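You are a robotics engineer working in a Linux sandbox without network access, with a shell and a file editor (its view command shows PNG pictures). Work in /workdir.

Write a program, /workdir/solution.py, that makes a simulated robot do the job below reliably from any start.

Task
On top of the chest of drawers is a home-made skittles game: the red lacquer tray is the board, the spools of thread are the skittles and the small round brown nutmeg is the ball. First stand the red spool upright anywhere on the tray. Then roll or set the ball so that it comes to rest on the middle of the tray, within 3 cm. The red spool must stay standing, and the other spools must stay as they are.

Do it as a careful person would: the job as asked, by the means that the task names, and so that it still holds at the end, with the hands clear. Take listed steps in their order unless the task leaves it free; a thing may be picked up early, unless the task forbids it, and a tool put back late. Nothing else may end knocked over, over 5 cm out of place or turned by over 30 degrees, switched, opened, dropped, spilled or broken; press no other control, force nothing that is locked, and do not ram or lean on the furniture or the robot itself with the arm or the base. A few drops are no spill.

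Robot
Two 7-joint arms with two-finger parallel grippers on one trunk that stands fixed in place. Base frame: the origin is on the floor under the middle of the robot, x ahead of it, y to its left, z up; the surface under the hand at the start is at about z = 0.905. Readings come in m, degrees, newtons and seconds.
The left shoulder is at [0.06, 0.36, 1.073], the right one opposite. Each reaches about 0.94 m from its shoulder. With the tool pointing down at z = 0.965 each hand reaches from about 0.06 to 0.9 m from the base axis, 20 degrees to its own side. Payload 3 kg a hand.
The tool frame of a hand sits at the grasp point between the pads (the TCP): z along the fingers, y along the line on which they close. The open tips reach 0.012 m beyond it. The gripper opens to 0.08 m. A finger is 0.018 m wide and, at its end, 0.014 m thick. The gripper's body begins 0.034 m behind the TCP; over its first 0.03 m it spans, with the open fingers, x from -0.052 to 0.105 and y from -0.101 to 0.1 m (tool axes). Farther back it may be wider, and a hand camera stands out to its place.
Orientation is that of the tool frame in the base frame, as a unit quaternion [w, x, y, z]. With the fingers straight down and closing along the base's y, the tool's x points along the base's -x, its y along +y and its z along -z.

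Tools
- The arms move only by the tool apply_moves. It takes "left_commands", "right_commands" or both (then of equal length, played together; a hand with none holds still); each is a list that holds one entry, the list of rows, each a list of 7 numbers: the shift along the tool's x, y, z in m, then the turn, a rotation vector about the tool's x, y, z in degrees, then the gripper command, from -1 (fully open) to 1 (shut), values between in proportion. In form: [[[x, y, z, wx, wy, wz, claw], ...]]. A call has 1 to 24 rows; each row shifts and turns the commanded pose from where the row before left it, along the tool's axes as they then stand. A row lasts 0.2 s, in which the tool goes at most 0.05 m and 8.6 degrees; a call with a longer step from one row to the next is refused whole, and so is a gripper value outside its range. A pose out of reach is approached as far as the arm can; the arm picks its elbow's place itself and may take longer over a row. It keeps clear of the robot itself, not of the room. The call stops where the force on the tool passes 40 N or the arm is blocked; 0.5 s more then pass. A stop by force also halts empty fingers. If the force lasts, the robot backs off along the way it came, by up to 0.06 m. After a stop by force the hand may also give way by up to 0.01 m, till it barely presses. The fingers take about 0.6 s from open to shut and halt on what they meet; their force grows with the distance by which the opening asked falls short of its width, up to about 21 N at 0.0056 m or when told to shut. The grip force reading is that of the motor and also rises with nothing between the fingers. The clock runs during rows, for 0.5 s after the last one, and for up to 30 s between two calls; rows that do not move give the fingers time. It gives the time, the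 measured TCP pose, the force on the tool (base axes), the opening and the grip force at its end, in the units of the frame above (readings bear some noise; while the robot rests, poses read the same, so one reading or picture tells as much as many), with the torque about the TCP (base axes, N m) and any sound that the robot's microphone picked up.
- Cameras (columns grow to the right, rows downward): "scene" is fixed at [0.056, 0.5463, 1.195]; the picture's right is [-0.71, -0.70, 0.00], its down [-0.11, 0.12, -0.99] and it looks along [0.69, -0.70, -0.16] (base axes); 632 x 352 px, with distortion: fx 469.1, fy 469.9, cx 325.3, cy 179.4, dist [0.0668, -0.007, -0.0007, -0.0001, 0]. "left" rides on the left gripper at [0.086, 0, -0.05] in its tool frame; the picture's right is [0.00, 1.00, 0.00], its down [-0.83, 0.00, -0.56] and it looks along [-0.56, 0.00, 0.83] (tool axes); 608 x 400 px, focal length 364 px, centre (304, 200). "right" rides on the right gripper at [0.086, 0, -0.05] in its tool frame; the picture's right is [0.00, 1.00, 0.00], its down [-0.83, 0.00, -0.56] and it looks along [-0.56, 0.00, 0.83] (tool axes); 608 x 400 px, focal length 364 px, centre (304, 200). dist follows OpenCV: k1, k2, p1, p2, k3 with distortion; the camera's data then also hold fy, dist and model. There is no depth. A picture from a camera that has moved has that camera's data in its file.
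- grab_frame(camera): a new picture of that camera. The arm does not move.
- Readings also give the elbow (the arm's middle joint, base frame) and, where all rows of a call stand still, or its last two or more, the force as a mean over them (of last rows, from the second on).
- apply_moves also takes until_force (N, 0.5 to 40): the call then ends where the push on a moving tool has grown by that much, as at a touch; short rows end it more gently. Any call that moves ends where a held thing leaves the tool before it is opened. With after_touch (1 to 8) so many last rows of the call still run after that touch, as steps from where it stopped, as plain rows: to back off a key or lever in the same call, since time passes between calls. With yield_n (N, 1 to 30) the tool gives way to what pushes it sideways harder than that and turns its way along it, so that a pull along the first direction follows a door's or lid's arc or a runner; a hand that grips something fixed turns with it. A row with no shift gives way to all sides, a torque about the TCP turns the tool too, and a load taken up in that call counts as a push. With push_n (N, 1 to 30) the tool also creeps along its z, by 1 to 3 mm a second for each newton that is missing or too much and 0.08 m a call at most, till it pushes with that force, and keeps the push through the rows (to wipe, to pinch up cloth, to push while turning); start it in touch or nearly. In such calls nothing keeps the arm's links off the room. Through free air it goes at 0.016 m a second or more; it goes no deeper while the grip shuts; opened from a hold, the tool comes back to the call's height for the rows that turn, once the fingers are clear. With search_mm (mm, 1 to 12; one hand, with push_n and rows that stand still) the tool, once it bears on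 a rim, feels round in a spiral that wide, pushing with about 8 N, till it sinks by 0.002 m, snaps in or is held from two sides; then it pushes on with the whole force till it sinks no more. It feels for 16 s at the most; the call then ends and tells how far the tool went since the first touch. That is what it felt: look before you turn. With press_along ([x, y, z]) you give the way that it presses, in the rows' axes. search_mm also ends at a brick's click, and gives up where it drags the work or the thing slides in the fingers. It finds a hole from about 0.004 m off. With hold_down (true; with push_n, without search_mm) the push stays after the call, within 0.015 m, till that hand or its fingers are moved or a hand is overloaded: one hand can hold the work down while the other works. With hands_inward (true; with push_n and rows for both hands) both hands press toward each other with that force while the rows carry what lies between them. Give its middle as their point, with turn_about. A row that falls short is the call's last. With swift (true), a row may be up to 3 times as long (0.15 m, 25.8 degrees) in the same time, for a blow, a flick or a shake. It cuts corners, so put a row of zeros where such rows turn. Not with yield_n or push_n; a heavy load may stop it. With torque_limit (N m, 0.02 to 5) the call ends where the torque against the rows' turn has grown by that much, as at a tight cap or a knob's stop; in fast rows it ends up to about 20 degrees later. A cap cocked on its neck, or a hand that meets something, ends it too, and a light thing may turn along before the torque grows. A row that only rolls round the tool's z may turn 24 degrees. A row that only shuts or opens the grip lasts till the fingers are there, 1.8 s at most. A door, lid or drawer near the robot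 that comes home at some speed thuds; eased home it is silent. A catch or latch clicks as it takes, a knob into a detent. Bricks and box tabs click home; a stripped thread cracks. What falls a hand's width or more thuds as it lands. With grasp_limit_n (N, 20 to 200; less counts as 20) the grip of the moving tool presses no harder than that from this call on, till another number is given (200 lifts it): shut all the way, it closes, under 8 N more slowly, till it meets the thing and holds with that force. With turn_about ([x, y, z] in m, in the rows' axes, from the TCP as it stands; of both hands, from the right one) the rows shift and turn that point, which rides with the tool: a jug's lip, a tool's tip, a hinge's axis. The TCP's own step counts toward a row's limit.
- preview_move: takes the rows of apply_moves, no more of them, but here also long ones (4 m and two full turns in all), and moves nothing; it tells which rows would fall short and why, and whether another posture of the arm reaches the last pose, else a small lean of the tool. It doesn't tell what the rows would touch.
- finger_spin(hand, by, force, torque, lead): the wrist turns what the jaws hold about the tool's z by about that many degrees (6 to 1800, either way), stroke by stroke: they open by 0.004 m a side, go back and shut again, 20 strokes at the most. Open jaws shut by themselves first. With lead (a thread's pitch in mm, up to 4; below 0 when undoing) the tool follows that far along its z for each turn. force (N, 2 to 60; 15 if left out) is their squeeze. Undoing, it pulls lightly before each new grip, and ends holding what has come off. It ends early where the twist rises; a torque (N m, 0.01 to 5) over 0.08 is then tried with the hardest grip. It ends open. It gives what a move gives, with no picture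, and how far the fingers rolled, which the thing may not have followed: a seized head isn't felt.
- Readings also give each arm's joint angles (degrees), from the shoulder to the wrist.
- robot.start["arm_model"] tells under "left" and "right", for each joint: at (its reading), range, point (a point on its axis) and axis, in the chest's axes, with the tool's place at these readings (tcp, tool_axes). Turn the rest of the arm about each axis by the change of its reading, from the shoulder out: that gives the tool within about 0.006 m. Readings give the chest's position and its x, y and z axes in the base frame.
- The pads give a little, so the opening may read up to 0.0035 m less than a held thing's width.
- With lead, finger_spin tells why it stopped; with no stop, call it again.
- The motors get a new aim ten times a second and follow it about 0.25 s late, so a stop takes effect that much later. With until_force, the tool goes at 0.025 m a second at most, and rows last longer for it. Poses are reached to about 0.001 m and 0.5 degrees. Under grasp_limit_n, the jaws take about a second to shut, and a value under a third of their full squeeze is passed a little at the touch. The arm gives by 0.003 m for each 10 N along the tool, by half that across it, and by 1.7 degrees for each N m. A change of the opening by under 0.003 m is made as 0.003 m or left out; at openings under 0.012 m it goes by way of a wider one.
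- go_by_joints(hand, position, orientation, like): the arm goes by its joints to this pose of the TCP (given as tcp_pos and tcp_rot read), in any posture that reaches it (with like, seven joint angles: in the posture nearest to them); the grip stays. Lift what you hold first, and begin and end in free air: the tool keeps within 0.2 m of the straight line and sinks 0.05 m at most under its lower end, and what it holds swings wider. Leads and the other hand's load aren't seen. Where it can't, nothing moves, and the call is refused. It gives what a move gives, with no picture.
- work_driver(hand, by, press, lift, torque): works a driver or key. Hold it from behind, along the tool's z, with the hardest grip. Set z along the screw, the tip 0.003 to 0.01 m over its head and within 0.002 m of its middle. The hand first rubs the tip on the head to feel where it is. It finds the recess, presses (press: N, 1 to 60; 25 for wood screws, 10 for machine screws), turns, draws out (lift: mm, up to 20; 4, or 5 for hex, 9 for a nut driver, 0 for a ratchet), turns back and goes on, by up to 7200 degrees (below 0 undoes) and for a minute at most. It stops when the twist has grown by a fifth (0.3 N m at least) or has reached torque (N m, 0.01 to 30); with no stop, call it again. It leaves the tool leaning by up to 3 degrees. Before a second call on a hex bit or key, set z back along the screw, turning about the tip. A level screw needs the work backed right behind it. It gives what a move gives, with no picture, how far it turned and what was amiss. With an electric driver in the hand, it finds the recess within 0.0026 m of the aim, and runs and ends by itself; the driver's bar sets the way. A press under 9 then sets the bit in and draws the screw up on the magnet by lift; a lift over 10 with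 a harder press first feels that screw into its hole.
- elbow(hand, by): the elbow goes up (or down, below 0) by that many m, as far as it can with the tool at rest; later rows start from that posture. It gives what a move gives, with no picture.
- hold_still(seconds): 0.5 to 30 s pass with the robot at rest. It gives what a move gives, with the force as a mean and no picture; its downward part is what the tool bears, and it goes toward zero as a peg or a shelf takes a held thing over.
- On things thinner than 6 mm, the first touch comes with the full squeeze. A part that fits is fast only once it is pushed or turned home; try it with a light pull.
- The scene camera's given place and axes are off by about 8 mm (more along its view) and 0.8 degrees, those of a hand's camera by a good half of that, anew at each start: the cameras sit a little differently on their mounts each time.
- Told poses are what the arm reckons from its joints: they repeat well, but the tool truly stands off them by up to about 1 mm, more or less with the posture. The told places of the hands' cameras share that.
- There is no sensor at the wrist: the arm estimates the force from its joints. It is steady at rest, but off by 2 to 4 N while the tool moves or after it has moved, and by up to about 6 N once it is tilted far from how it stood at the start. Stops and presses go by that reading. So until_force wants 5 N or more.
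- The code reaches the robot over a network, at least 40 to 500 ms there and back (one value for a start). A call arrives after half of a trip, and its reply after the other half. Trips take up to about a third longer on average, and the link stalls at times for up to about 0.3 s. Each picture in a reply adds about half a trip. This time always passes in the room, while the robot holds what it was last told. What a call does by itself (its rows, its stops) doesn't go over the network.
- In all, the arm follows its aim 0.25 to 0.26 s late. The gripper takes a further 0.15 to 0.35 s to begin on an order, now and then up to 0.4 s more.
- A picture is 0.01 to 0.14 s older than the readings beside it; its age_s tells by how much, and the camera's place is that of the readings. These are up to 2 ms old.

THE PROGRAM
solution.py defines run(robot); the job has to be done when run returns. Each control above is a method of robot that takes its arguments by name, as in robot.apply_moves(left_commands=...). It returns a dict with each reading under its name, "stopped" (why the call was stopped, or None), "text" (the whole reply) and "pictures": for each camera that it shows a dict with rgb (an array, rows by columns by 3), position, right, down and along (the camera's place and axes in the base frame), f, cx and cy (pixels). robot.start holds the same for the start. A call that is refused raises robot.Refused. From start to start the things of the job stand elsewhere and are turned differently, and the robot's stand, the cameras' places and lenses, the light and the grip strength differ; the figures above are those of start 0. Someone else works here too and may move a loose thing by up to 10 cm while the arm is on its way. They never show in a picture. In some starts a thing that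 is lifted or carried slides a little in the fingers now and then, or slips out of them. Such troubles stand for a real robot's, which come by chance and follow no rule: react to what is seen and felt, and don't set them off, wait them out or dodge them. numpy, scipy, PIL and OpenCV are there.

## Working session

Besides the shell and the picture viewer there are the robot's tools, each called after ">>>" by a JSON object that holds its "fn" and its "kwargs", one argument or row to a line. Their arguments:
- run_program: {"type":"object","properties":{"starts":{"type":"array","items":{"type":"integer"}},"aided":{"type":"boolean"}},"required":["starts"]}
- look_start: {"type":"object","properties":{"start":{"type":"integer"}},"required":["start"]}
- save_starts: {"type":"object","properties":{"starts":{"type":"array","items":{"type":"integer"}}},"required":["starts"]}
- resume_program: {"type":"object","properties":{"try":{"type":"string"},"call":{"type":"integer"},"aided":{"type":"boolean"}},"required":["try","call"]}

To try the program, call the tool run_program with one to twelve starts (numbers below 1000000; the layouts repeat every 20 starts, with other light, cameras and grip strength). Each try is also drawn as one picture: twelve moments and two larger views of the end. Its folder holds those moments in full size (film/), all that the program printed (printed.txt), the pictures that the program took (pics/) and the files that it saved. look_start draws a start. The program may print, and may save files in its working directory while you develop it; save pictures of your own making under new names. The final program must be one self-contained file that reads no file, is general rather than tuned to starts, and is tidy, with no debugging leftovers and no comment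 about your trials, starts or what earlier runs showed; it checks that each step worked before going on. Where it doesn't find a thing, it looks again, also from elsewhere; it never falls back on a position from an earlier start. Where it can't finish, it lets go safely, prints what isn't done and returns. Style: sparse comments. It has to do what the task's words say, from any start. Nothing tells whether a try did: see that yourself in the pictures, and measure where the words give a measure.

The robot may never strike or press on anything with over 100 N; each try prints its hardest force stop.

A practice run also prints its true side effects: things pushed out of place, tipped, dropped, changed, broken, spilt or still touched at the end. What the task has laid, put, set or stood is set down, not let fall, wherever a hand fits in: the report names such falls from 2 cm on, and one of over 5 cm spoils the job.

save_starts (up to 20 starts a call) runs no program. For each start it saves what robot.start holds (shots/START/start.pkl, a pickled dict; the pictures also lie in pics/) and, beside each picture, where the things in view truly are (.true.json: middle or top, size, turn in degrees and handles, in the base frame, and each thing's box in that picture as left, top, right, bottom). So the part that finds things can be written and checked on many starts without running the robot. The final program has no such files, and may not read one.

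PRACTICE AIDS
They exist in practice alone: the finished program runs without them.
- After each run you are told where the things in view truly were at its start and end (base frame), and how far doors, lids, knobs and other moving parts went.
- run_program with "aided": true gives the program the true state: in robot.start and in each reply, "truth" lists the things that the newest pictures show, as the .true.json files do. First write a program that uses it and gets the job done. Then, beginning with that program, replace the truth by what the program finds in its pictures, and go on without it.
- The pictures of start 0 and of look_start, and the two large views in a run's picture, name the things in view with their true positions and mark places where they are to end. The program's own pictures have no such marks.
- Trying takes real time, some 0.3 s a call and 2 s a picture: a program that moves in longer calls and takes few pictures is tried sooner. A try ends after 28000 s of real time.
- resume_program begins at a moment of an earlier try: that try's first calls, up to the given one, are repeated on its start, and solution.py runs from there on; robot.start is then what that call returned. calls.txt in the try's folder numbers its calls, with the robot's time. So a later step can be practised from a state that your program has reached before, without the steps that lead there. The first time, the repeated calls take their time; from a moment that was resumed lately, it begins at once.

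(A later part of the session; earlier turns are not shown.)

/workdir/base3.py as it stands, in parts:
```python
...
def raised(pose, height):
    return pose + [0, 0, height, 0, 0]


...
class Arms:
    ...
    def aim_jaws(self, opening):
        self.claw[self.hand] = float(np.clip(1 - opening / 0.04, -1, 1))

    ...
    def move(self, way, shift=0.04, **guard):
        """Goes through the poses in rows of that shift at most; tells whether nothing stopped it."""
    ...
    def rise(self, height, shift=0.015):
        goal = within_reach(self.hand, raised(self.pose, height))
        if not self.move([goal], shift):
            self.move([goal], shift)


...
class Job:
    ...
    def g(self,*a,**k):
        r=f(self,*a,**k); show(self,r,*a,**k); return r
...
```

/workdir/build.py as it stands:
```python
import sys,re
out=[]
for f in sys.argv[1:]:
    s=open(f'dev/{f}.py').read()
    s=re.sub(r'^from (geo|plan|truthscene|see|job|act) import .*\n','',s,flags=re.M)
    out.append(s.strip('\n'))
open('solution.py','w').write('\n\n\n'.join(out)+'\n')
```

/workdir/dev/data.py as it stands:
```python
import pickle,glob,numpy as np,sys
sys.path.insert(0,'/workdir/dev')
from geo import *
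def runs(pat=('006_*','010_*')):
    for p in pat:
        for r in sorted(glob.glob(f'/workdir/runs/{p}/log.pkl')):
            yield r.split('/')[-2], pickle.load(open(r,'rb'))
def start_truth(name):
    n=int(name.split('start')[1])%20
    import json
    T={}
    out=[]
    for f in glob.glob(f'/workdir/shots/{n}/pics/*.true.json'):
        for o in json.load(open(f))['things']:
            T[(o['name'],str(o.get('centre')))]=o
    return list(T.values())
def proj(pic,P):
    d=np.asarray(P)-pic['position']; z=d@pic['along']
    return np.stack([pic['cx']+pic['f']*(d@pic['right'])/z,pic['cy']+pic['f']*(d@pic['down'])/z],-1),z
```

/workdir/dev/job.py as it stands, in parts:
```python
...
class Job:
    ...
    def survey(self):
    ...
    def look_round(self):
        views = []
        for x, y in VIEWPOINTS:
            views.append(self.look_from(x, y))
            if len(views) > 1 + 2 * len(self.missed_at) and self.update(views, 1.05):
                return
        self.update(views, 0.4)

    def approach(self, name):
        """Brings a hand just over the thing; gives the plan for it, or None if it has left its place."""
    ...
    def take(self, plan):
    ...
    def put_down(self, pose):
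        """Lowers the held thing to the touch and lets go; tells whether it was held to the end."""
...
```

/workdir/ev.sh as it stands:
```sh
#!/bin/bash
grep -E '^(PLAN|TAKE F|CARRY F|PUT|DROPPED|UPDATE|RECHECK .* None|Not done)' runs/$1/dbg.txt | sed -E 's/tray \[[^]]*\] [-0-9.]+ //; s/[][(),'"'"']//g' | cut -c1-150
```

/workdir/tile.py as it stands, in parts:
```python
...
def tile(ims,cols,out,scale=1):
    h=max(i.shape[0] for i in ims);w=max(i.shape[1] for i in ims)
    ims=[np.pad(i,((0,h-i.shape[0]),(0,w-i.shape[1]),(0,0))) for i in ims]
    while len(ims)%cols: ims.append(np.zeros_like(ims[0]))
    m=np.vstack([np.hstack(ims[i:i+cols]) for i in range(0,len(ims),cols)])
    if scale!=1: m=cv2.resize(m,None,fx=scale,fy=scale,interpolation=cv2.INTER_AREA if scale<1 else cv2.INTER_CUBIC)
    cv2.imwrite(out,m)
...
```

>>> {"fn": "run_program", "kwargs": {
  "starts": [118,200,201,202,203,204,205,206,207,208]
}}

```text
start 118: the program ran to its end; ended at 110 s after 64 calls; force stops 0; side effects: nutmeg tipped; picture: runs/021_start118/film.png
truly, at the start (base frame, m): spool of thread middle [0.533, 0.099, 0.922], turned -153.0 degrees; tray top [0.64, -0.14, 0.91], turned 90.0 degrees; nutmeg middle [0.444, 0.091, 0.916], turned 76.0 degrees; hand vacuum power button middle [0.658, 0.3, 1.057], slid to -0.0 (shut 0.0, open 0.002); lacquer serving tray middle [0.64, -0.14, 0.915], turned 90.0 degrees; spool of thread middle [0.72, -0.21, 0.927], turned 0.0 degrees; spool of thread middle [0.72, -0.15, 0.927], turned 0.0 degrees; spool of thread middle [0.72, -0.09, 0.927], turned 0.0 degrees; hand vacuum middle [0.578, 0.3, 0.98], turned 0.0 degrees; chest towel drawer middle [0.531, -0.122, 0.779], slid to -0.0 (shut 0.0, open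 0.302); lucky gourd ornament middle [0.72, 0.47, 0.95], turned -90.0 degrees
truly, at the end (base frame, m): spool of thread middle [0.638, -0.035, 0.927], turned -154.0 degrees; tray top [0.64, -0.14, 0.91], turned 90.0 degrees; nutmeg middle [0.636, -0.139, 0.92], turned 96.0 degrees; lacquer serving tray middle [0.64, -0.14, 0.915], turned 90.0 degrees; spool of thread middle [0.72, -0.09, 0.927], turned 0.0 degrees; spool of thread middle [0.72, -0.15, 0.927], turned 0.0 degrees; pendulum clock door middle [0.691, -0.641, 1.28], turned to 0.0 degrees (shut 0.0, open 100.0); spool of thread middle [0.72, -0.21, 0.927], turned 0.0 degrees
truly, parts that move: hand vacuum power button slides from 0 (shut) to 2 (open) mm: -0 at the start, -0 to -0 on the way, -0 at the end; chest towel drawer slides from 0 (shut) to 302 (open) mm: -0 at the start, -0 to -0 on the way, -0 at the end; pendulum clock door turns from 0 (shut) to 100 (open) degrees: 0 at the start, 0 to 0 on the way, 0 at the end; chest origami drawer slides from 0 (shut) to 302 (open) mm: 0 at the start, 0 to 0 on the way, 0 at the end; chest sock drawer slides from 0 (shut) to 302 (open) mm: -0 at the start, -0 to -0 on the way, -0 at the end; chest shirt drawer slides from 0 (shut) to 302 (open) mm: 0 at the start, 0 to 0 on the way, 0 at the end
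CARRY False ball

start 200: the program ran to its end; ended at 109 s after 60 calls; force stops 0; side effects: none; picture: runs/021_start200/film.png
truly, at the start (base frame, m): spool of thread middle [0.568, 0.079, 0.922], turned -120.0 degrees; tray top [0.661, -0.14, 0.91], turned 90.0 degrees; nutmeg middle [0.687, 0.091, 0.916], turned 73.0 degrees; hand vacuum power button middle [0.658, 0.3, 1.057], slid to -0.0 (shut 0.0, open 0.002); hand vacuum middle [0.578, 0.3, 0.98], turned 0.0 degrees; lacquer serving tray middle [0.661, -0.14, 0.915], turned 90.0 degrees; lucky gourd ornament middle [0.72, 0.47, 0.95], turned -90.0 degrees; spool of thread middle [0.741, -0.21, 0.927], turned 0.0 degrees; spool of thread middle [0.741, -0.15, 0.927], turned 0.0 degrees; spool of thread middle [0.741, -0.09, 0.927], turned 0.0 degrees; chest origami drawer middle [0.531, 0.322, 0.779], slid to 0.0 (shut 0.0, open 0.302); chest towel drawer middle [0.531, -0.122, 0.779], slid to -0.0 (shut 0.0, open 0.302)
truly, at the end (base frame, m): spool of thread middle [0.596, -0.033, 0.927], turned -158.0 degrees; tray top [0.661, -0.14, 0.91], turned 90.0 degrees; nutmeg middle [0.662, -0.14, 0.921], turned 67.0 degrees; hand vacuum power button middle [0.658, 0.3, 1.057], slid to -0.0 (shut 0.0, open 0.002); hand vacuum middle [0.578, 0.3, 0.98], turned 0.0 degrees; pendulum clock door middle [0.691, -0.641, 1.28], turned to 0.0 degrees (shut 0.0, open 100.0); spool of thread middle [0.741, -0.09, 0.927], turned 0.0 degrees; lacquer serving tray middle [0.661, -0.14, 0.915], turned 90.0 degrees
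truly, parts that move: hand vacuum power button slides from 0 (shut) to 2 (open) mm: -0 at the start, -0 to -0 on the way, -0 at the end; chest origami drawer slides from 0 (shut) to 302 (open) mm: 0 at the start, 0 to 0 on the way, 0 at the end; chest towel drawer slides from 0 (shut) to 302 (open) mm: -0 at the start, -0 to -0 on the way, -0 at the end; pendulum clock door turns from 0 (shut) to 100 (open) degrees: 0 at the start, 0 to 0 on the way, 0 at the end; chest shirt drawer slides from 0 (shut) to 302 (open) mm: 0 at the start, 0 to 0 on the way, 0 at the end
RECHECK red None

start 201: the program ran to its end; ended at 107 s after 53 calls; force stops 0; side effects: none; picture: runs/021_start201/film.png
truly, at the start (base frame, m): spool of thread middle [0.565, 0.03, 0.922], turned -74.0 degrees; tray top [0.58, -0.241, 0.91], turned 90.0 degrees; nutmeg middle [0.609, 0.077, 0.916], turned -125.0 degrees; hand vacuum power button middle [0.658, 0.25, 1.057], slid to -0.0 (shut 0.0, open 0.002); hand vacuum middle [0.578, 0.25, 0.98], turned 0.0 degrees; lacquer serving tray middle [0.58, -0.241, 0.915], turned 90.0 degrees; spool of thread middle [0.66, -0.311, 0.927], turned 0.0 degrees; spool of thread middle [0.66, -0.251, 0.927], turned 0.0 degrees; spool of thread middle [0.66, -0.191, 0.927], turned 0.0 degrees; lucky gourd ornament middle [0.72, 0.42, 0.95], turned -90.0 degrees; chest towel drawer middle [0.531, -0.172, 0.779], slid to -0.0 (shut 0.0, open 0.302); chest origami drawer middle [0.531, 0.272, 0.779], slid to 0.0 (shut 0.0, open 0.302)
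truly, at the end (base frame, m): spool of thread middle [0.514, -0.136, 0.927], turned -73.0 degrees; tray top [0.58, -0.241, 0.91], turned 90.0 degrees; nutmeg middle [0.579, -0.241, 0.921], turned -123.0 degrees; spool of thread middle [0.66, -0.191, 0.927], turned 0.0 degrees; lacquer serving tray middle [0.58, -0.241, 0.915], turned 90.0 degrees; spool of thread middle [0.66, -0.251, 0.927], turned 0.0 degrees; hand vacuum power button middle [0.658, 0.25, 1.057], slid to -0.0 (shut 0.0, open 0.002); spool of thread middle [0.66, -0.311, 0.927], turned 0.0 degrees; hand vacuum middle [0.578, 0.25, 0.98], turned 0.0 degrees
truly, parts that move: hand vacuum power button slides from 0 (shut) to 2 (open) mm: -0 at the start, -0 to -0 on the way, -0 at the end; chest towel drawer slides from 0 (shut) to 302 (open) mm: -0 at the start, -0 to -0 on the way, -0 at the end; chest origami drawer slides from 0 (shut) to 302 (open) mm: 0 at the start, 0 to 0 on the way, 0 at the end; pendulum clock door turns from 0 (shut) to 100 (open) degrees: 0 at the start, 0 to 0 on the way, 0 at the end

start 202: the program ran to its end; ended at 98 s after 58 calls; force stops 0; side effects: none; picture: runs/021_start202/film.png
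truly, at the start (base frame, m): spool of thread middle [0.608, 0.109, 0.922], turned -44.0 degrees; tray top [0.58, -0.115, 0.91], turned 90.0 degrees; nutmeg middle [0.563, 0.074, 0.916], turned 94.0 degrees; hand vacuum power button middle [0.658, 0.25, 1.057], slid to -0.0 (shut 0.0, open 0.002); hand vacuum middle [0.578, 0.25, 0.98], turned 0.0 degrees; lacquer serving tray middle [0.58, -0.115, 0.915], turned 90.0 degrees; spool of thread middle [0.66, -0.185, 0.927], turned 0.0 degrees; spool of thread middle [0.66, -0.125, 0.927], turned 0.0 degrees; lucky gourd ornament middle [0.72, 0.42, 0.95], turned -90.0 degrees; spool of thread middle [0.66, -0.065, 0.927], turned 0.0 degrees; chest origami drawer middle [0.531, 0.272, 0.779], slid to 0.0 (shut 0.0, open 0.302); chest towel drawer middle [0.531, -0.172, 0.779], slid to -0.0 (shut 0.0, open 0.302)
truly, at the end (base frame, m): spool of thread middle [0.643, -0.009, 0.927], turned 6.0 degrees; tray top [0.58, -0.115, 0.91], turned 90.0 degrees; nutmeg middle [0.577, -0.115, 0.921], turned 155.0 degrees; spool of thread middle [0.66, -0.065, 0.927], turned 0.0 degrees; lacquer serving tray middle [0.58, -0.115, 0.915], turned 90.0 degrees; spool of thread middle [0.66, -0.125, 0.927], turned 0.0 degrees; spool of thread middle [0.66, -0.185, 0.927], turned 0.0 degrees; hand vacuum power button middle [0.658, 0.25, 1.057], slid to -0.0 (shut 0.0, open 0.002); pendulum clock door middle [0.691, -0.691, 1.28], turned to 0.0 degrees (shut 0.0, open 100.0); hand vacuum middle [0.578, 0.25, 0.98], turned 0.0 degrees
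truly, parts that move: hand vacuum power button slides from 0 (shut) to 2 (open) mm: -0 at the start, -0 to -0 on the way, -0 at the end; chest origami drawer slides from 0 (shut) to 302 (open) mm: 0 at the start, 0 to 0 on the way, 0 at the end; chest towel drawer slides from 0 (shut) to 302 (open) mm: -0 at the start, -0 to -0 on the way, -0 at the end; pendulum clock door turns from 0 (shut) to 100 (open) degrees: 0 at the start, 0 to 0 on the way, 0 at the end; chest shirt drawer slides from 0 (shut) to 302 (open) mm: 0 at the start, 0 to 0 on the way, 0 at the end
RECHECK red None

start 203: the program ran to its end; ended at 110 s after 52 calls; force stops 0; side effects: none; picture: runs/021_start203/film.png
truly, at the start (base frame, m): spool of thread middle [0.494, 0.065, 0.922], turned -162.0 degrees; tray top [0.622, -0.14, 0.91], turned 90.0 degrees; nutmeg middle [0.64, 0.127, 0.916], turned -167.0 degrees; hand vacuum power button middle [0.658, 0.3, 1.057], slid to -0.0 (shut 0.0, open 0.002); hand vacuum middle [0.578, 0.3, 0.98], turned 0.0 degrees; lacquer serving tray middle [0.622, -0.14, 0.915], turned 90.0 degrees; spool of thread middle [0.702, -0.21, 0.927], turned 0.0 degrees; spool of thread middle [0.702, -0.15, 0.927], turned 0.0 degrees; spool of thread middle [0.702, -0.09, 0.927], turned 0.0 degrees; chest towel drawer middle [0.531, -0.122, 0.779], slid to -0.0 (shut 0.0, open 0.302); pendulum clock door middle [0.691, -0.641, 1.28], turned to 0.0 degrees (shut 0.0, open 100.0); lucky gourd ornament middle [0.72, 0.47, 0.95], turned -90.0 degrees
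truly, at the end (base frame, m): spool of thread middle [0.556, -0.035, 0.927], turned -163.0 degrees; tray top [0.622, -0.14, 0.91], turned 90.0 degrees; nutmeg middle [0.62, -0.14, 0.921], turned -164.0 degrees; lacquer serving tray middle [0.622, -0.14, 0.915], turned 90.0 degrees; spool of thread middle [0.702, -0.09, 0.927], turned 0.0 degrees; spool of thread middle [0.702, -0.15, 0.927], turned 0.0 degrees; pendulum clock door middle [0.691, -0.641, 1.28], turned to 0.0 degrees (shut 0.0, open 100.0); spool of thread middle [0.702, -0.21, 0.927], turned 0.0 degrees; hand vacuum power button middle [0.658, 0.3, 1.057], slid to -0.0 (shut 0.0, open 0.002); pendulum clock winding crank middle [0.748, -0.67, 1.275], turned to 0.0 degrees (shut 0.0, open 360.0)
truly, parts that move: hand vacuum power button slides from 0 (shut) to 2 (open) mm: -0 at the start, -0 to -0 on the way, -0 at the end; chest towel drawer slides from 0 (shut) to 302 (open) mm: -0 at the start, -0 to -0 on the way, -0 at the end; pendulum clock door turns from 0 (shut) to 100 (open) degrees: 0 at the start, 0 to 0 on the way, 0 at the end; chest origami drawer slides from 0 (shut) to 302 (open) mm: 0 at the start, 0 to 0 on the way, 0 at the end; chest shirt drawer slides from 0 (shut) to 302 (open) mm: 0 at the start, 0 to 0 on the way, 0 at the end; pendulum clock winding crank turns from 0 (shut) to 360 (open) degrees: 0 at the start, 0 to 0 on the way, 0 at the end

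start 204: the program ran to its end; ended at 86 s after 52 calls; force stops 0; side effects: none; picture: runs/021_start204/film.png
truly, at the start (base frame, m): spool of thread middle [0.487, 0.073, 0.922], turned -37.0 degrees; tray top [0.53, -0.146, 0.91], turned 90.0 degrees; nutmeg middle [0.428, 0.061, 0.916], turned 53.0 degrees; hand vacuum power button middle [0.608, 0.25, 1.057], slid to -0.0 (shut 0.0, open 0.002); hand vacuum middle [0.528, 0.25, 0.98], turned 0.0 degrees; spool of thread middle [0.61, -0.216, 0.927], turned 0.0 degrees; lacquer serving tray middle [0.53, -0.146, 0.915], turned 90.0 degrees; spool of thread middle [0.61, -0.156, 0.927], turned 0.0 degrees; spool of thread middle [0.61, -0.096, 0.927], turned 0.0 degrees; lucky gourd ornament middle [0.67, 0.42, 0.95], turned -90.0 degrees; chest towel drawer middle [0.481, -0.172, 0.779], slid to -0.0 (shut 0.0, open 0.302)
truly, at the end (base frame, m): spool of thread middle [0.594, -0.043, 0.927], turned -37.0 degrees; tray top [0.53, -0.146, 0.91], turned 90.0 degrees; nutmeg middle [0.529, -0.145, 0.921], turned 74.0 degrees; spool of thread middle [0.61, -0.096, 0.927], turned 0.0 degrees; spool of thread middle [0.61, -0.156, 0.927], turned 0.0 degrees; lacquer serving tray middle [0.53, -0.146, 0.915], turned 90.0 degrees; spool of thread middle [0.61, -0.216, 0.927], turned 0.0 degrees; pendulum clock door middle [0.641, -0.691, 1.28], turned to 0.0 degrees (shut 0.0, open 100.0); hand vacuum power button middle [0.608, 0.25, 1.057], slid to -0.0 (shut 0.0, open 0.002); hand vacuum middle [0.528, 0.25, 0.98], turned 0.0 degrees
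truly, parts that move: hand vacuum power button slides from 0 (shut) to 2 (open) mm: -0 at the start, -0 to -0 on the way, -0 at the end; chest towel drawer slides from 0 (shut) to 302 (open) mm: -0 at the start, -0 to -0 on the way, -0 at the end; chest origami drawer slides from 0 (shut) to 302 (open) mm: 0 at the start, 0 to 0 on the way, 0 at the end; chest sock drawer slides from 0 (shut) to 302 (open) mm: -0 at the start, -0 to -0 on the way, -0 at the end; pendulum clock door turns from 0 (shut) to 100 (open) degrees: 0 at the start, 0 to 0 on the way, 0 at the end

start 205: the program ran to its end; ended at 110 s after 55 calls; force stops 0; side effects: none; picture: runs/021_start205/film.png
truly, at the start (base frame, m): spool of thread middle [0.565, 0.099, 0.922], turned -159.0 degrees; tray top [0.703, -0.14, 0.91], turned 90.0 degrees; nutmeg middle [0.662, 0.126, 0.916], turned 132.0 degrees; hand vacuum middle [0.628, 0.3, 0.98], turned 0.0 degrees; lacquer serving tray middle [0.703, -0.14, 0.915], turned 90.0 degrees; spool of thread middle [0.783, -0.15, 0.927], turned 0.0 degrees; spool of thread middle [0.783, -0.21, 0.927], turned 0.0 degrees; spool of thread middle [0.783, -0.09, 0.927], turned 0.0 degrees; chest origami drawer middle [0.581, 0.322, 0.779], slid to 0.0 (shut 0.0, open 0.302); chest towel drawer middle [0.581, -0.122, 0.779], slid to -0.0 (shut 0.0, open 0.302); lucky gourd ornament middle [0.77, 0.47, 0.95], turned -90.0 degrees
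truly, at the end (base frame, m): spool of thread middle [0.638, -0.035, 0.927], turned -158.0 degrees; tray top [0.703, -0.14, 0.91], turned 90.0 degrees; nutmeg middle [0.701, -0.14, 0.921], turned 132.0 degrees; hand vacuum power button middle [0.708, 0.3, 1.057], slid to -0.0 (shut 0.0, open 0.002); hand vacuum middle [0.628, 0.3, 0.98], turned 0.0 degrees; lacquer serving tray middle [0.703, -0.14, 0.915], turned 90.0 degrees; spool of thread middle [0.783, -0.09, 0.927], turned 0.0 degrees
truly, parts that move: chest origami drawer slides from 0 (shut) to 302 (open) mm: 0 at the start, 0 to 0 on the way, 0 at the end; chest towel drawer slides from 0 (shut) to 302 (open) mm: -0 at the start, -0 to -0 on the way, -0 at the end; pendulum clock door turns from 0 (shut) to 100 (open) degrees: 0 at the start, 0 to 0 on the way, 0 at the end; hand vacuum power button slides from 0 (shut) to 2 (open) mm: -0 at the start, -0 to -0 on the way, -0 at the end; chest shirt drawer slides from 0 (shut) to 302 (open) mm: 0 at the start, 0 to 0 on the way, 0 at the end; chest sock drawer slides from 0 (shut) to 302 (open) mm: -0 at the start, -0 to -0 on the way, -0 at the end

start 206: the program ran to its end; ended at 92 s after 52 calls; force stops 0; side effects: none; picture: runs/021_start206/film.png
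truly, at the start (base frame, m): spool of thread middle [0.545, 0.109, 0.922], turned 138.0 degrees; tray top [0.689, -0.09, 0.91], turned 90.0 degrees; nutmeg middle [0.699, 0.168, 0.916], turned -127.0 degrees; hand vacuum power button middle [0.658, 0.35, 1.057], slid to -0.0 (shut 0.0, open 0.002); hand vacuum middle [0.578, 0.35, 0.98], turned 0.0 degrees; spool of thread middle [0.769, -0.16, 0.927], turned 0.0 degrees; lacquer serving tray middle [0.689, -0.09, 0.915], turned 90.0 degrees; spool of thread middle [0.769, -0.1, 0.927], turned 0.0 degrees; chest origami drawer middle [0.531, 0.372, 0.779], slid to 0.0 (shut 0.0, open 0.302); spool of thread middle [0.769, -0.04, 0.927], turned 0.0 degrees; lucky gourd ornament middle [0.72, 0.52, 0.95], turned -90.0 degrees; pendulum clock door middle [0.691, -0.591, 1.28], turned to 0.0 degrees (shut 0.0, open 100.0); chest towel drawer middle [0.531, -0.072, 0.779], slid to -0.0 (shut 0.0, open 0.302)
truly, at the end (base frame, m): spool of thread middle [0.621, 0.016, 0.927], turned 138.0 degrees; tray top [0.689, -0.09, 0.91], turned 90.0 degrees; nutmeg middle [0.687, -0.089, 0.921], turned -125.0 degrees; pendulum clock door middle [0.691, -0.591, 1.28], turned to 0.0 degrees (shut 0.0, open 100.0); lacquer serving tray middle [0.689, -0.09, 0.915], turned 90.0 degrees; spool of thread middle [0.769, -0.04, 0.927], turned 0.0 degrees; spool of thread middle [0.769, -0.1, 0.927], turned 0.0 degrees; spool of thread middle [0.769, -0.16, 0.927], turned 0.0 degrees
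truly, parts that move: hand vacuum power button slides from 0 (shut) to 2 (open) mm: -0 at the start, -0 to -0 on the way, -0 at the end; chest origami drawer slides from 0 (shut) to 302 (open) mm: 0 at the start, 0 to 0 on the way, 0 at the end; pendulum clock door turns from 0 (shut) to 100 (open) degrees: 0 at the start, 0 to 0 on the way, 0 at the end; chest towel drawer slides from 0 (shut) to 302 (open) mm: -0 at the start, -0 to -0 on the way, -0 at the end

start 207: the program ran to its end; ended at 87 s after 52 calls; force stops 0; side effects: none; picture: runs/021_start207/film.png
truly, at the start (base frame, m): spool of thread middle [0.646, 0.153, 0.922], turned 36.0 degrees; tray top [0.58, -0.055, 0.91], turned 90.0 degrees; nutmeg middle [0.486, 0.185, 0.916], turned 144.0 degrees; hand vacuum power button middle [0.658, 0.35, 1.057], slid to -0.0 (shut 0.0, open 0.002); hand vacuum middle [0.578, 0.35, 0.98], turned 0.0 degrees; spool of thread middle [0.66, -0.125, 0.927], turned 0.0 degrees; lucky gourd ornament middle [0.72, 0.52, 0.95], turned -90.0 degrees; spool of thread middle [0.66, -0.065, 0.927], turned 0.0 degrees; lacquer serving tray middle [0.58, -0.055, 0.915], turned 90.0 degrees; spool of thread middle [0.66, -0.005, 0.927], turned 0.0 degrees; chest origami drawer middle [0.531, 0.372, 0.779], slid to 0.0 (shut 0.0, open 0.302); pendulum clock door middle [0.691, -0.591, 1.28], turned to 0.0 degrees (shut 0.0, open 100.0); chest towel drawer middle [0.531, -0.072, 0.779], slid to -0.0 (shut 0.0, open 0.302)
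truly, at the end (base frame, m): spool of thread middle [0.645, 0.05, 0.927], turned 66.0 degrees; tray top [0.58, -0.055, 0.91], turned 90.0 degrees; nutmeg middle [0.579, -0.054, 0.921], turned 145.0 degrees; lacquer serving tray middle [0.58, -0.055, 0.915], turned 90.0 degrees; spool of thread middle [0.66, -0.065, 0.927], turned 0.0 degrees; spool of thread middle [0.66, -0.005, 0.927], turned 0.0 degrees; spool of thread middle [0.66, -0.125, 0.927], turned 0.0 degrees; pendulum clock door middle [0.691, -0.591, 1.28], turned to 0.0 degrees (shut 0.0, open 100.0)
truly, parts that move: hand vacuum power button slides from 0 (shut) to 2 (open) mm: -0 at the start, -0 to -0 on the way, -0 at the end; chest origami drawer slides from 0 (shut) to 302 (open) mm: 0 at the start, 0 to 0 on the way, 0 at the end; pendulum clock door turns from 0 (shut) to 100 (open) degrees: 0 at the start, 0 to 0 on the way, 0 at the end; chest towel drawer slides from 0 (shut) to 302 (open) mm: -0 at the start, -0 to -0 on the way, -0 at the end; chest shirt drawer slides from 0 (shut) to 302 (open) mm: 0 at the start, 0 to 0 on the way, 0 at the end

start 208: the program ran to its end; ended at 100 s after 58 calls; force stops 0; side effects: none; picture: runs/021_start208/film.png
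truly, at the start (base frame, m): spool of thread middle [0.443, 0.131, 0.922], turned 46.0 degrees; tray top [0.58, -0.083, 0.91], turned 90.0 degrees; nutmeg middle [0.496, 0.136, 0.916], turned 149.0 degrees; hand vacuum power button middle [0.658, 0.3, 1.057], slid to -0.0 (shut 0.0, open 0.002); hand vacuum middle [0.578, 0.3, 0.98], turned 0.0 degrees; spool of thread middle [0.66, -0.153, 0.927], turned 0.0 degrees; spool of thread middle [0.66, -0.093, 0.927], turned 0.0 degrees; spool of thread middle [0.66, -0.033, 0.927], turned 0.0 degrees; lacquer serving tray middle [0.58, -0.083, 0.915], turned 90.0 degrees; lucky gourd ornament middle [0.72, 0.47, 0.95], turned -90.0 degrees; chest towel drawer middle [0.531, -0.122, 0.779], slid to -0.0 (shut 0.0, open 0.302)
truly, at the end (base frame, m): spool of thread middle [0.645, 0.022, 0.927], turned -55.0 degrees; tray top [0.58, -0.083, 0.91], turned 90.0 degrees; nutmeg middle [0.578, -0.082, 0.921], turned 170.0 degrees; lacquer serving tray middle [0.58, -0.083, 0.915], turned 90.0 degrees; spool of thread middle [0.66, -0.033, 0.927], turned 0.0 degrees; spool of thread middle [0.66, -0.093, 0.927], turned 0.0 degrees; spool of thread middle [0.66, -0.153, 0.927], turned 0.0 degrees; pendulum clock door middle [0.691, -0.641, 1.28], turned to 0.0 degrees (shut 0.0, open 100.0); hand vacuum power button middle [0.658, 0.3, 1.057], slid to -0.0 (shut 0.0, open 0.002)
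truly, parts that move: hand vacuum power button slides from 0 (shut) to 2 (open) mm: -0 at the start, -0 to -0 on the way, -0 at the end; chest towel drawer slides from 0 (shut) to 302 (open) mm: -0 at the start, -0 to -0 on the way, -0 at the end; pendulum clock door turns from 0 (shut) to 100 (open) degrees: 0 at the start, 0 to 0 on the way, 0 at the end; chest origami drawer slides from 0 (shut) to 302 (open) mm: 0 at the start, 0 to 0 on the way, 0 at the end; chest shirt drawer slides from 0 (shut) to 302 (open) mm: 0 at the start, 0 to 0 on the way, 0 at the end
RECHECK red None
```

```bash
cd /workdir; ./ev.sh 021_start118; grep -n -B8 -A6 'CARRY False' runs/021_start118/dbg.txt | cut -c1-220; cat dev/t_slip.py; ls runs | tr '\n' ' '
```

```text
UPDATE 11 True {red: 0.5321 0.0995 0.922 ball: 0.4434 0.0913 0.916} 3
PLAN red left 0.532 0.1 0.935 -40.0 0.0 0.05 0.638 -0.034 0.94 -40.0 0.0 0.2
PUT True
UPDATE 2 True {red: 0.6372 -0.0347 0.927 ball: 0.4439 0.0907 0.916} 4
PLAN ball left 0.444 0.091 0.919 -30.0 0.0 0.05 0.637 -0.139 0.924 -30.0 0.0 0.2
CARRY False ball
UPDATE 2 True {red: 0.6372 -0.0348 0.927 ball: 0.4111 0.0999 0.916} 4
PLAN ball left 0.411 0.1 0.92 -30.0 0.0 0.05 0.638 -0.139 0.924 -30.0 0.0 0.2
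PUT True
UPDATE 2 True {red: 0.6373 -0.0348 0.927 ball: 0.6365 -0.1387 0.921} 4
48-  t=68.2 left to [0.444, 0.091, 0.949, -30.0, 0.0] n3 err [-1.1, 0.6, 0.5, 0.5, 0.4] open 0.05 F [-1.0, -1.3, -1.4] q7 4.9 
49-  look 14 approach
50-RECHECK ball True
51-  t=69.4 left to [0.444, 0.091, 0.949, -30.0, 0.0] n1 err [-0.2, 0.4, -0.7, -0.5, -0.1] open 0.05 F [0.4, -1.4, -1.0] q7 4.2 
52-  t=71.4 left to [0.444, 0.091, 0.919, -30.0, 0.0] n1 err [0.2, -0.1, 0.6, -0.3, -0.1] open 0.05 F [0.0, 0.4, 0.4] q7 4.6 
53-  grip 0 -> 0.0201
54-TAKE True
55-  t=74.9 left to [0.444, 0.091, 0.947, -29.797, -0.088] n1 err [-0.7, -0.2, -0.8, 0.0, 0.1] open 0.0 F [0.9, -0.8, -1.2] q7 5.2 STOP stopped in row 4 (left hand): the held thing left the tool; the commanded pose is no
56:CARRY False ball
57-  t=78.1 left to [0.444, 0.09, 1.007, -29.796, 0.059] n1 err [0.1, 0.0, 0.8, 0.0, -0.1] open 0.0 F [0.4, -0.3, -0.9] q7 4.3 
58-  t=80.5 left to [0.45, 0.08, 1.25, 0.0, 15.0] n3 err [0.0, 0.8, -0.5, -0.2, 0.1] open 0.0799 F [-0.4, -0.1, -0.1] q7 31.7 
59-  look 15 look_round
60-  t=82.8 left to [0.534, -0.057, 1.25, 0.0, 15.0] n3 err [1.5, 0.2, 0.0, 0.2, 0.1] open 0.0799 F [1.3, -0.1, -1.3] q7 43.6 
61-  look 16 look_round
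62-UPDATE 2 True tray [0.6377, -0.1392] -0.1 {'red': [0.6372, -0.0348, 0.927], 'ball': [0.4111, 0.0999, 0.916]} 4
from data import *
import re,ast
print([o for o in start_truth('start2') if o['name']=='nutmeg'][0])
for f in sorted(glob.glob('/workdir/runs/0[12]*/dbg.txt')):
    name=f.split('/')[-2]; y0=[o for o in start_truth(name) if o['name']=='nutmeg'][0]; p=None; out=[]
    for l in open(f):
        if l.startswith('PLAN ('): p=ast.literal_eval(l[5:l.rindex(')')+1])
        if l.startswith('  grip 0 ->'): op=float(l.split()[-1])
        if l.startswith('CARRY') and p and p[0]=='ball': out.append((p[1][0],p[2][3],p[2][4],round((p[2][3]-y0['yaw'])%180),op*1000,l.split()[1]))
    if out: print(name,out)
002_start0 003_start3 004_start3 005_start0 005_start19 006_start0 006_start1 006_start11 006_start19 006_start2 006_start6 007_start1 008_start6 009_start1 010_start23 010_start24 010_start25 010_start27 010_start28 010_start29 010_start30 010_start32 010_start33 010_start34 010_start35 010_start36 011_start40 011_start46 012_start42 012_start47 012_start53 012_start58 013_start42 013_start47 013_start53 013_start58 014_start60 014_start61 014_start62 014_start63 014_start64 014_start65 020_start106 020_start109 020_start116 020_start118 020_start119 020_start125 020_start168 020_start172 020_start182 020_start198 021_start118 021_start200 021_start201 021_start202 021_start203 021_start204 021_start205 021_start206 021_start207 021_start208 
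```

View /workdir/runs/021_start118/film.png

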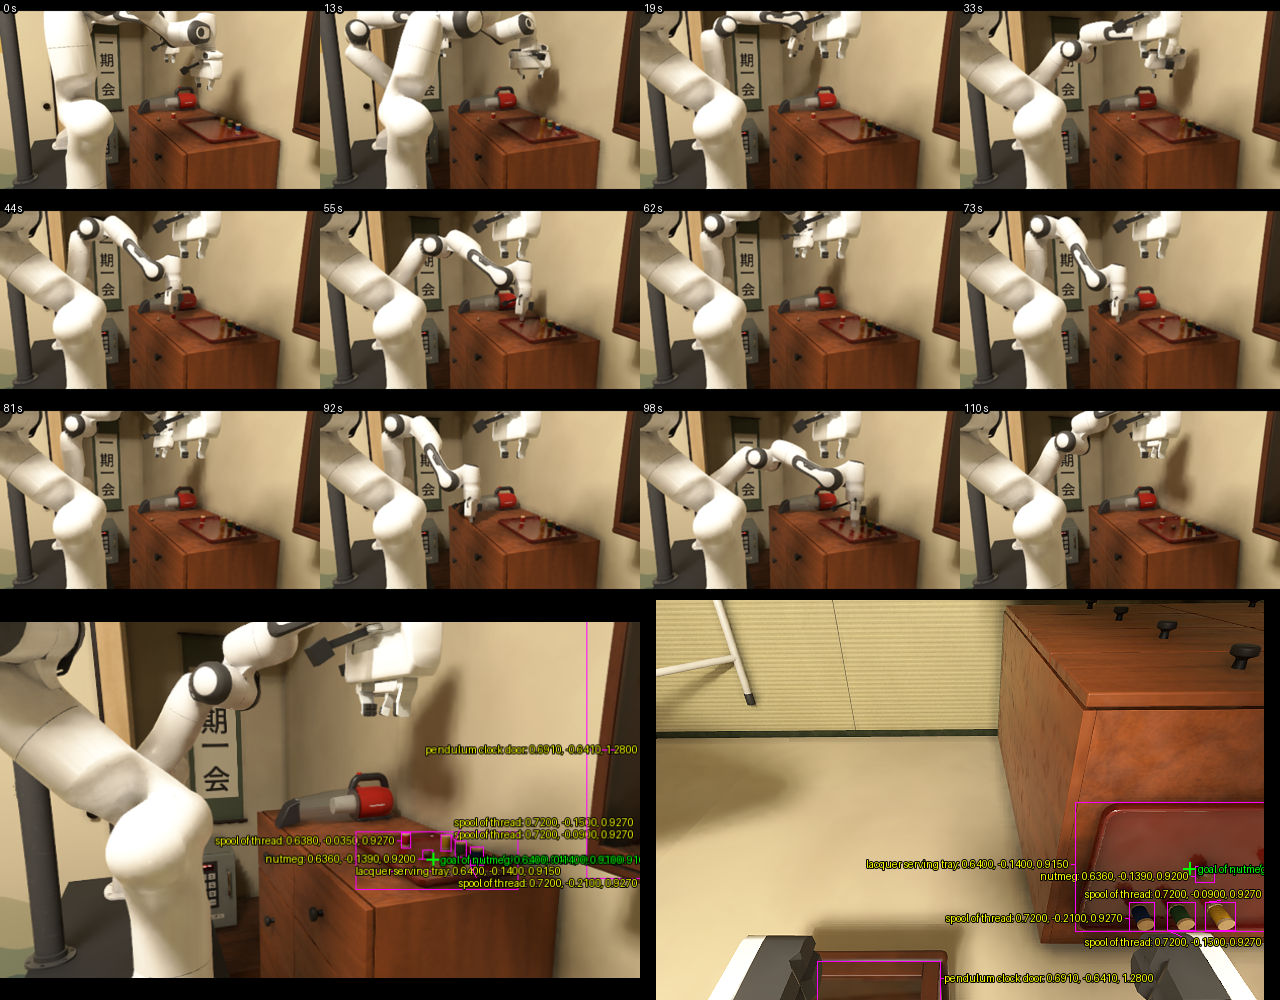

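```bash
cd /workdir/dev; cat > t_put.py <<'E'
import glob,re,ast
for f in sorted(glob.glob('/workdir/runs/0[12]*/dbg.txt')):
    name=f.split('/')[-2]
    if name[:3] in('013','014'): continue
    L=open(f).read().split('\n'); out=[]; p=None
    for i,l in enumerate(L):
        if l.startswith('PLAN ('): p=ast.literal_eval(l[5:l.rindex(')')+1])
        if l.startswith('  grip 0 ->'): op=float(l.split()[-1])
        if l.startswith('CARRY F'): out.append(f"{p[0]} LOST op{op*1000:.1f}")
        if l.startswith('PUT'):
            m=[x for x in L[i-4:i] if ' err ' in x][-1]
            e=ast.literal_eval(re.search(r'err (\[.*?\])',m).group(1)); o=float(re.search(r'open (\S+)',m).group(1))
            out.append(f"{p[0]} dz{e[2]-4:+.1f} op{op*1000:.1f}/{o*1000:.1f}{'S' if 'STOP' in m else ''}")
    print(name,' | '.join(out))
E
python3 t_put.py
```

```text
010_start23 
010_start24 
010_start25 
010_start27 
010_start28 
010_start29 
010_start30 
010_start32 
010_start33 
010_start34 
010_start35 
010_start36 
011_start40 ball LOST op19.7
011_start46 
012_start42 
012_start47 
012_start53 
012_start58 
020_start106 red dz+0.1 op22.5/22.5S | ball dz+0.1 op19.7/19.7S
020_start109 red dz+0.0 op22.1/22.1S | ball dz+0.2 op20.9/20.9S
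020_start116 red dz+0.3 op22.7/22.7S | ball dz-0.3 op20.5/20.5S
020_start118 
020_start119 red dz+0.7 op22.1/22.1S | ball dz+0.0 op19.9/19.9S
020_start125 red dz-0.2 op21.4/21.4S | ball dz+0.8 op20.9/20.9S
020_start168 red dz+1.5 op21.8/21.8S | ball dz+0.0 op20.7/20.7S
020_start172 red dz+0.5 op22.0/21.8S | ball dz+0.4 op19.4/19.4S
020_start182 red dz+1.1 op21.9/22.1S | ball LOST op20.8 | ball LOST op20.5 | ball dz+0.4 op18.6/18.6S
020_start198 red dz+0.4 op21.8/21.8S | ball dz+0.6 op20.1/20.0S
021_start118 red dz-0.3 op21.8/21.8S | ball LOST op20.1 | ball dz-0.5 op27.5/27.5
021_start200 red dz-0.1 op22.4/22.4S | ball dz-0.8 op19.6/19.4
021_start201 red dz+0.0 op22.3/22.3S | ball dz-0.5 op20.6/20.4S
021_start202 red dz-0.1 op21.9/21.9S | ball dz-0.4 op21.0/21.0S
021_start203 red dz+0.1 op22.0/21.7S | ball dz-0.5 op20.3/20.3S
021_start204 red dz+1.5 op21.9/21.9S | ball dz+0.2 op20.4/20.4S
021_start205 red dz-0.3 op21.3/21.3S | ball dz-0.1 op21.0/21.0S
021_start206 red dz-0.4 op22.0/22.0S | ball dz+0.1 op20.8/20.8S
021_start207 red dz+0.3 op21.5/21.5S | ball dz-0.2 op20.7/20.7S
021_start208 red dz+0.4 op21.8/21.8S | ball dz+0.0 op20.0/19.6S
```

```bash
cd /workdir/dev; sed -n 62,80p ../runs/021_start118/dbg.txt | cut -c1-200; cat data.py; cat > t_b1.py <<'E'
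from data import *
import cv2
sys.path.insert(0,'/workdir'); import tile
print([o for o in start_truth('021_start118') if o['name']=='nutmeg'][0])
ims=[]
for name,L in runs(['021_start118']):
    for l in L:
        if l['tag']=='approach': ims.append(l['pic']['rgb'][...,::-1].copy())
tile.tile(ims,2,'/workdir/pics/t.png',1.0)
E
python3 t_b1.py
```

```text
UPDATE 2 True tray [0.6377, -0.1392] -0.1 {'red': [0.6372, -0.0348, 0.927], 'ball': [0.4111, 0.0999, 0.916]} 4
PLAN ('ball', 'left', [0.411, 0.1, 0.92, -30.0, 0.0], 0.05, [0.638, -0.139, 0.924, -30.0, 0.0]) 0.2
  t=87.2 left to [0.411, 0.1, 0.95, -30.0, 0.0] n3 err [-0.8, 0.3, 0.3, -0.0, 0.1] open 0.0496 F [-0.5, -0.7, 0.1] q7 4.8 
  look 17 approach
RECHECK ball True
  t=88.4 left to [0.411, 0.1, 0.95, -30.0, 0.0] n1 err [0.3, -0.0, 0.4, 0.1, 0.3] open 0.0496 F [-0.7, -1.3, -0.7] q7 4.8 
  t=90.5 left to [0.411, 0.1, 0.92, -30.0, 0.0] n1 err [0.5, -0.1, -0.7, 0.1, -0.3] open 0.0496 F [0.0, -0.9, -1.0] q7 5.8 
  grip 0 -> 0.0275
TAKE True
  t=93.7 left to [0.412, 0.1, 0.948, -29.907, -0.332] n1 err [0.2, -0.1, 0.7, 0.0, -0.1] open 0.0275 F [1.1, 0.4, -1.5] q7 4.9 
  t=98.1 left to [0.638, -0.139, 0.94, -30.0, 0.0] n2 err [-1.1, -0.3, -0.8, -0.0, -0.1] open 0.0275 F [0.0, -1.0, 0.2] q7 14.6 
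CARRY True ball
  t=100.4 left to [0.638, -0.139, 0.92, -30.0, 0.0] n1 err [-0.5, -0.6, 3.5, -0.0, -0.1] open 0.0275 F [-2.1, -0.6, 4.4] q7 14.6 
  grip 0.04 -> 0.0405
PUT True
  t=104.2 left to [0.637, -0.14, 0.984, -30.018, -0.17] n1 err [0.0, 0.0, -3.5, -0.0, 0.6] open 0.0405 F [0.4, 0.0, -1.4] q7 14.4 
  t=107.3 left to [0.45, 0.08, 1.25, 0.0, 15.0] n3 err [0.0, 2.1, -0.9, -0.2, -0.2] open 0.0799 F [-0.6, -0.8, -1.5] q7 31.6 
  look 18 look_round
  t=109.5 left to [0.534, -0.057, 1.25, 0.0, 15.0] n3 err [0.2, -1.1, -0.2, 0.1, 0.2] open 0.0799 F [0.2, 1.1, 0.3] q7 43.6 
import pickle,glob,numpy as np,sys
sys.path.insert(0,'/workdir/dev')
from geo import *
def runs(pat=('006_*','010_*')):
    for p in pat:
        for r in sorted(glob.glob(f'/workdir/runs/{p}/log.pkl')):
            yield r.split('/')[-2], pickle.load(open(r,'rb'))
def start_truth(name):
    n=int(name.split('start')[1])%20
    import json
    T={}
    out=[]
    for f in glob.glob(f'/workdir/shots/{n}/pics/*.true.json'):
        for o in json.load(open(f))['things']:
            T[(o['name'],str(o.get('centre')))]=o
    return list(T.values())
def proj(pic,P):
    d=np.asarray(P)-pic['position']; z=d@pic['along']
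    return np.stack([pic['cx']+pic['f']*(d@pic['right'])/z,pic['cy']+pic['f']*(d@pic['down'])/z],-1),z
{'name': 'nutmeg', 'centre': [0.444, 0.091, 0.916], 'size': [0.021, 0.021, 0.022], 'yaw': 76.0, 'tilt': 0, 'foot_top_z': [0.905, 0.927]}
```

View /workdir/pics/t.png

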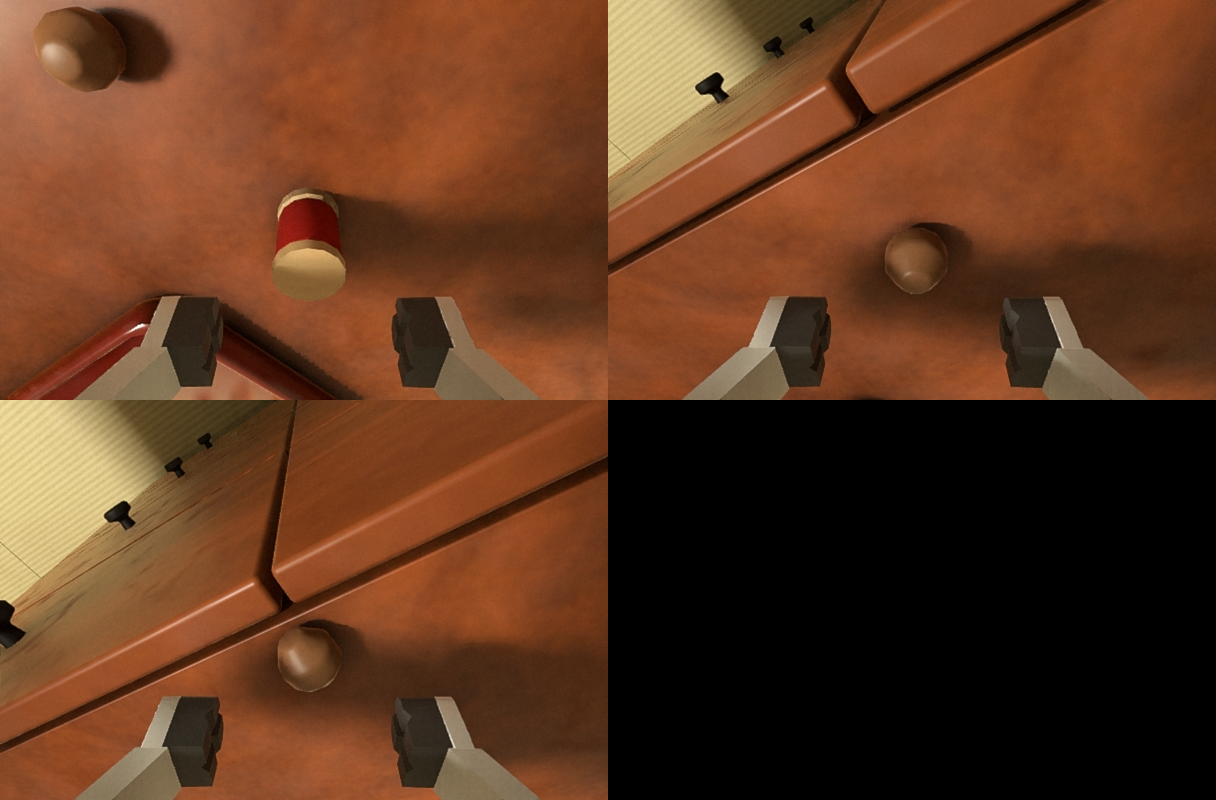

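```bash
cd /workdir; for r in 011_start40 012_start42 012_start47 020_start182; do echo $r; grep -E -B1 '^CARRY False' runs/$r/dbg.txt | cut -c1-130; ./ev.sh $r | grep -E 'UPDATE|PLAN ball' | sed -E 's/.*ball:/ball:/' | uniq; done; cd dev; python3 - <<'E'
from data import *
for n in range(20):
    T=start_truth(f'start{n}'); g=lambda k:[o for o in T if o['name']==k]
    vac=g('hand vacuum')[0]['centre']; b=g('nutmeg')[0]['centre']
    print(n, round(b[0]-(vac[0]-0.18),3), end=' | ')
E
grep -h SURVEY ../runs/021_start118/dbg.txt | cut -c1-80
```

```text
011_start40
  t=75.5 left to [0.686, 0.09, 0.948, -0.229, 0.0] n1 err [0.0, 0.1, -0.5, 0.0, 0.0] open 0.0 F [-0.1, -0.5, 3.7] q7 24.2 STOP sto
CARRY False
ball: 0.6866 0.0906 0.916}
ball: 0.6872 0.0913 0.916}
PLAN ball left 0.687 0.091 0.919 0.0 0.0 0.05 0.661 -0.14 0.924 0.0 0.0 0.1
ball: 0.6824 0.0876 0.916}
PLAN ball left 0.682 0.088 0.919 0.0 0.0 0.05 0.659 -0.139 0.924 0.0 0.0 0.1
ball: 0.6591 -0.14 0.921}
012_start42
ball: 0.5623 0.0733 0.916}
ball: 0.5629 0.0731 0.916}
ball: 0.5627 0.0732 0.916}
012_start47
ball: 0.4857 0.1853 0.916}
ball: 0.4857 0.1854 0.916}
ball: 0.4858 0.1855 0.916}
ball: 0.4858 0.1856 0.916}
ball: 0.4857 0.1855 0.916}
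ball: 0.4857 0.1854 0.916}
020_start182
  t=88.7 left to [0.564, 0.073, 0.947, -90.08, 0.405] n1 err [-0.4, 0.3, 0.5, -0.1, 0.0] open 0.0 F [-0.3, 1.4, -1.4] q7 -55.6 STO
CARRY False ball
--
  t=115.1 left to [0.579, -0.115, 0.94, -30.0, 0.0] n2 err [-8.3, 101.8, 7.7, -32.4, 0.1] open 0.0 F [1.7, 1.8, -0.5] q7 -19.1 STO
CARRY False ball
ball: 0.563 0.0734 0.916} 3
ball: 0.5631 0.0735 0.916} 4
PLAN ball left 0.563 0.074 0.919 -90.0 0.0 0.05 0.579 -0.115 0.924 -30.0 0.0 0.2
ball: 0.5637 0.073 0.916} 4
PLAN ball left 0.564 0.073 0.919 -90.0 0.0 0.05 0.579 -0.115 0.924 -30.0 0.0 0.2
ball: 0.5731 0.0125 0.921} 4
PLAN ball left 0.573 0.013 0.926 -90.0 -8.0 0.05 0.579 -0.115 0.926 -90.0 -8.0 0.2
ball: 0.5786 -0.1161 0.921} 4
0 0.289 | 1 0.211 | 2 0.165 | 3 0.242 | 4 0.08 | 5 0.214 | 6 0.301 | 7 0.088 | 8 0.098 | 9 0.083 | 10 0.235 | 11 0.085 | 12 0.21 | 13 0.143 | 14 0.215 | 15 0.142 | 16 0.195 | 17 0.226 | 18 0.046 | 19 0.072 | SURVEY [[0.38, -0.346], [0.818, 0.55]] {'left': ([-0.6, 3.2, -3.6], [-0.11, -0.1
```

```bash
cd /workdir; cat dev/exp4.py | head -30; cat > dev/exp5.py <<'E'
def _work(self):
    self.survey()
    rng=np.random.default_rng(1)
    plan=None
    while plan is None:
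        plan=self.approach("ball")
        if plan is None: self.look_round()
    base=plan.pick.copy(); res=[]
    for k in range(16):
        plan.pick=base+[0,0,0,rng.uniform(-15,15),0]
        self.arms.aim_jaws(plan.opening)
        self.arms.move([raised(plan.pick,0.03)])
        if not self.take(plan): res.append('miss'); break
        op=self.arms.opening
        ok=self.arms.move([raised(plan.pick,0.028)],0.012) and self.arms.holding
        res.append((round(op*1000,1),ok))
        if not ok: break
        self.put_down(plan.pick); self.arms.rise(0.03)
    print('Not done: exp',res)
    print('Not done: exp',len(res),res[-1])
Job.work=_work
E
python3 build.py geo see plan act job devlog exp5
```

```text
_todo={'red','ball'}; _carry=Job.carry
def _c(j,plan,goal):
    if plan.name not in _todo: return _carry(j,plan,goal)
    _todo.discard(plan.name); a=j.arms; rng=np.random.default_rng(int(plan.pick[0]*1e6))
    way=route(j.scene,a.hand,a.pose,raised(goal,0.015),0.024,plan.pick[2]+0.028,0.008,plan.name,plan.load)
    a.move(way[:1],0.012); P=[a.pose]
    for g in way[1:-1]: P+=list(steps(P[-1],g,0.02,7))
    P=P[1:]; e=np.array([j.scene.tray.edge_distance(p[:2]) for p in P])
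    k=int(np.argmin(abs(e-rng.uniform(-0.01,0.03)))) if rng.random()<0.6 else rng.integers(len(P))
    tcp,axes=a.frame; rows=[]
    for i,p in enumerate(P[:k+3][:24]):
        aim=orient(*p[3:]); rows.append([*map(float,np.append(axes.T@(p[:3]-tcp),Rotation.from_matrix(axes.T@aim).as_rotvec(degrees=True))),1.0 if i<k-1 else 0.3]); tcp,axes=p[:3],aim
    a.state=j.robot.apply_moves(**{a.hand+'_commands':[rows]}); a.yaw[a.hand]=p[3]; a.wait(0.5); a.grip(0)
    print('DROPPED',plan.name,_r(P[k]),round(float(e[k]),3),a.holding); return False
Job.carry=_c
```

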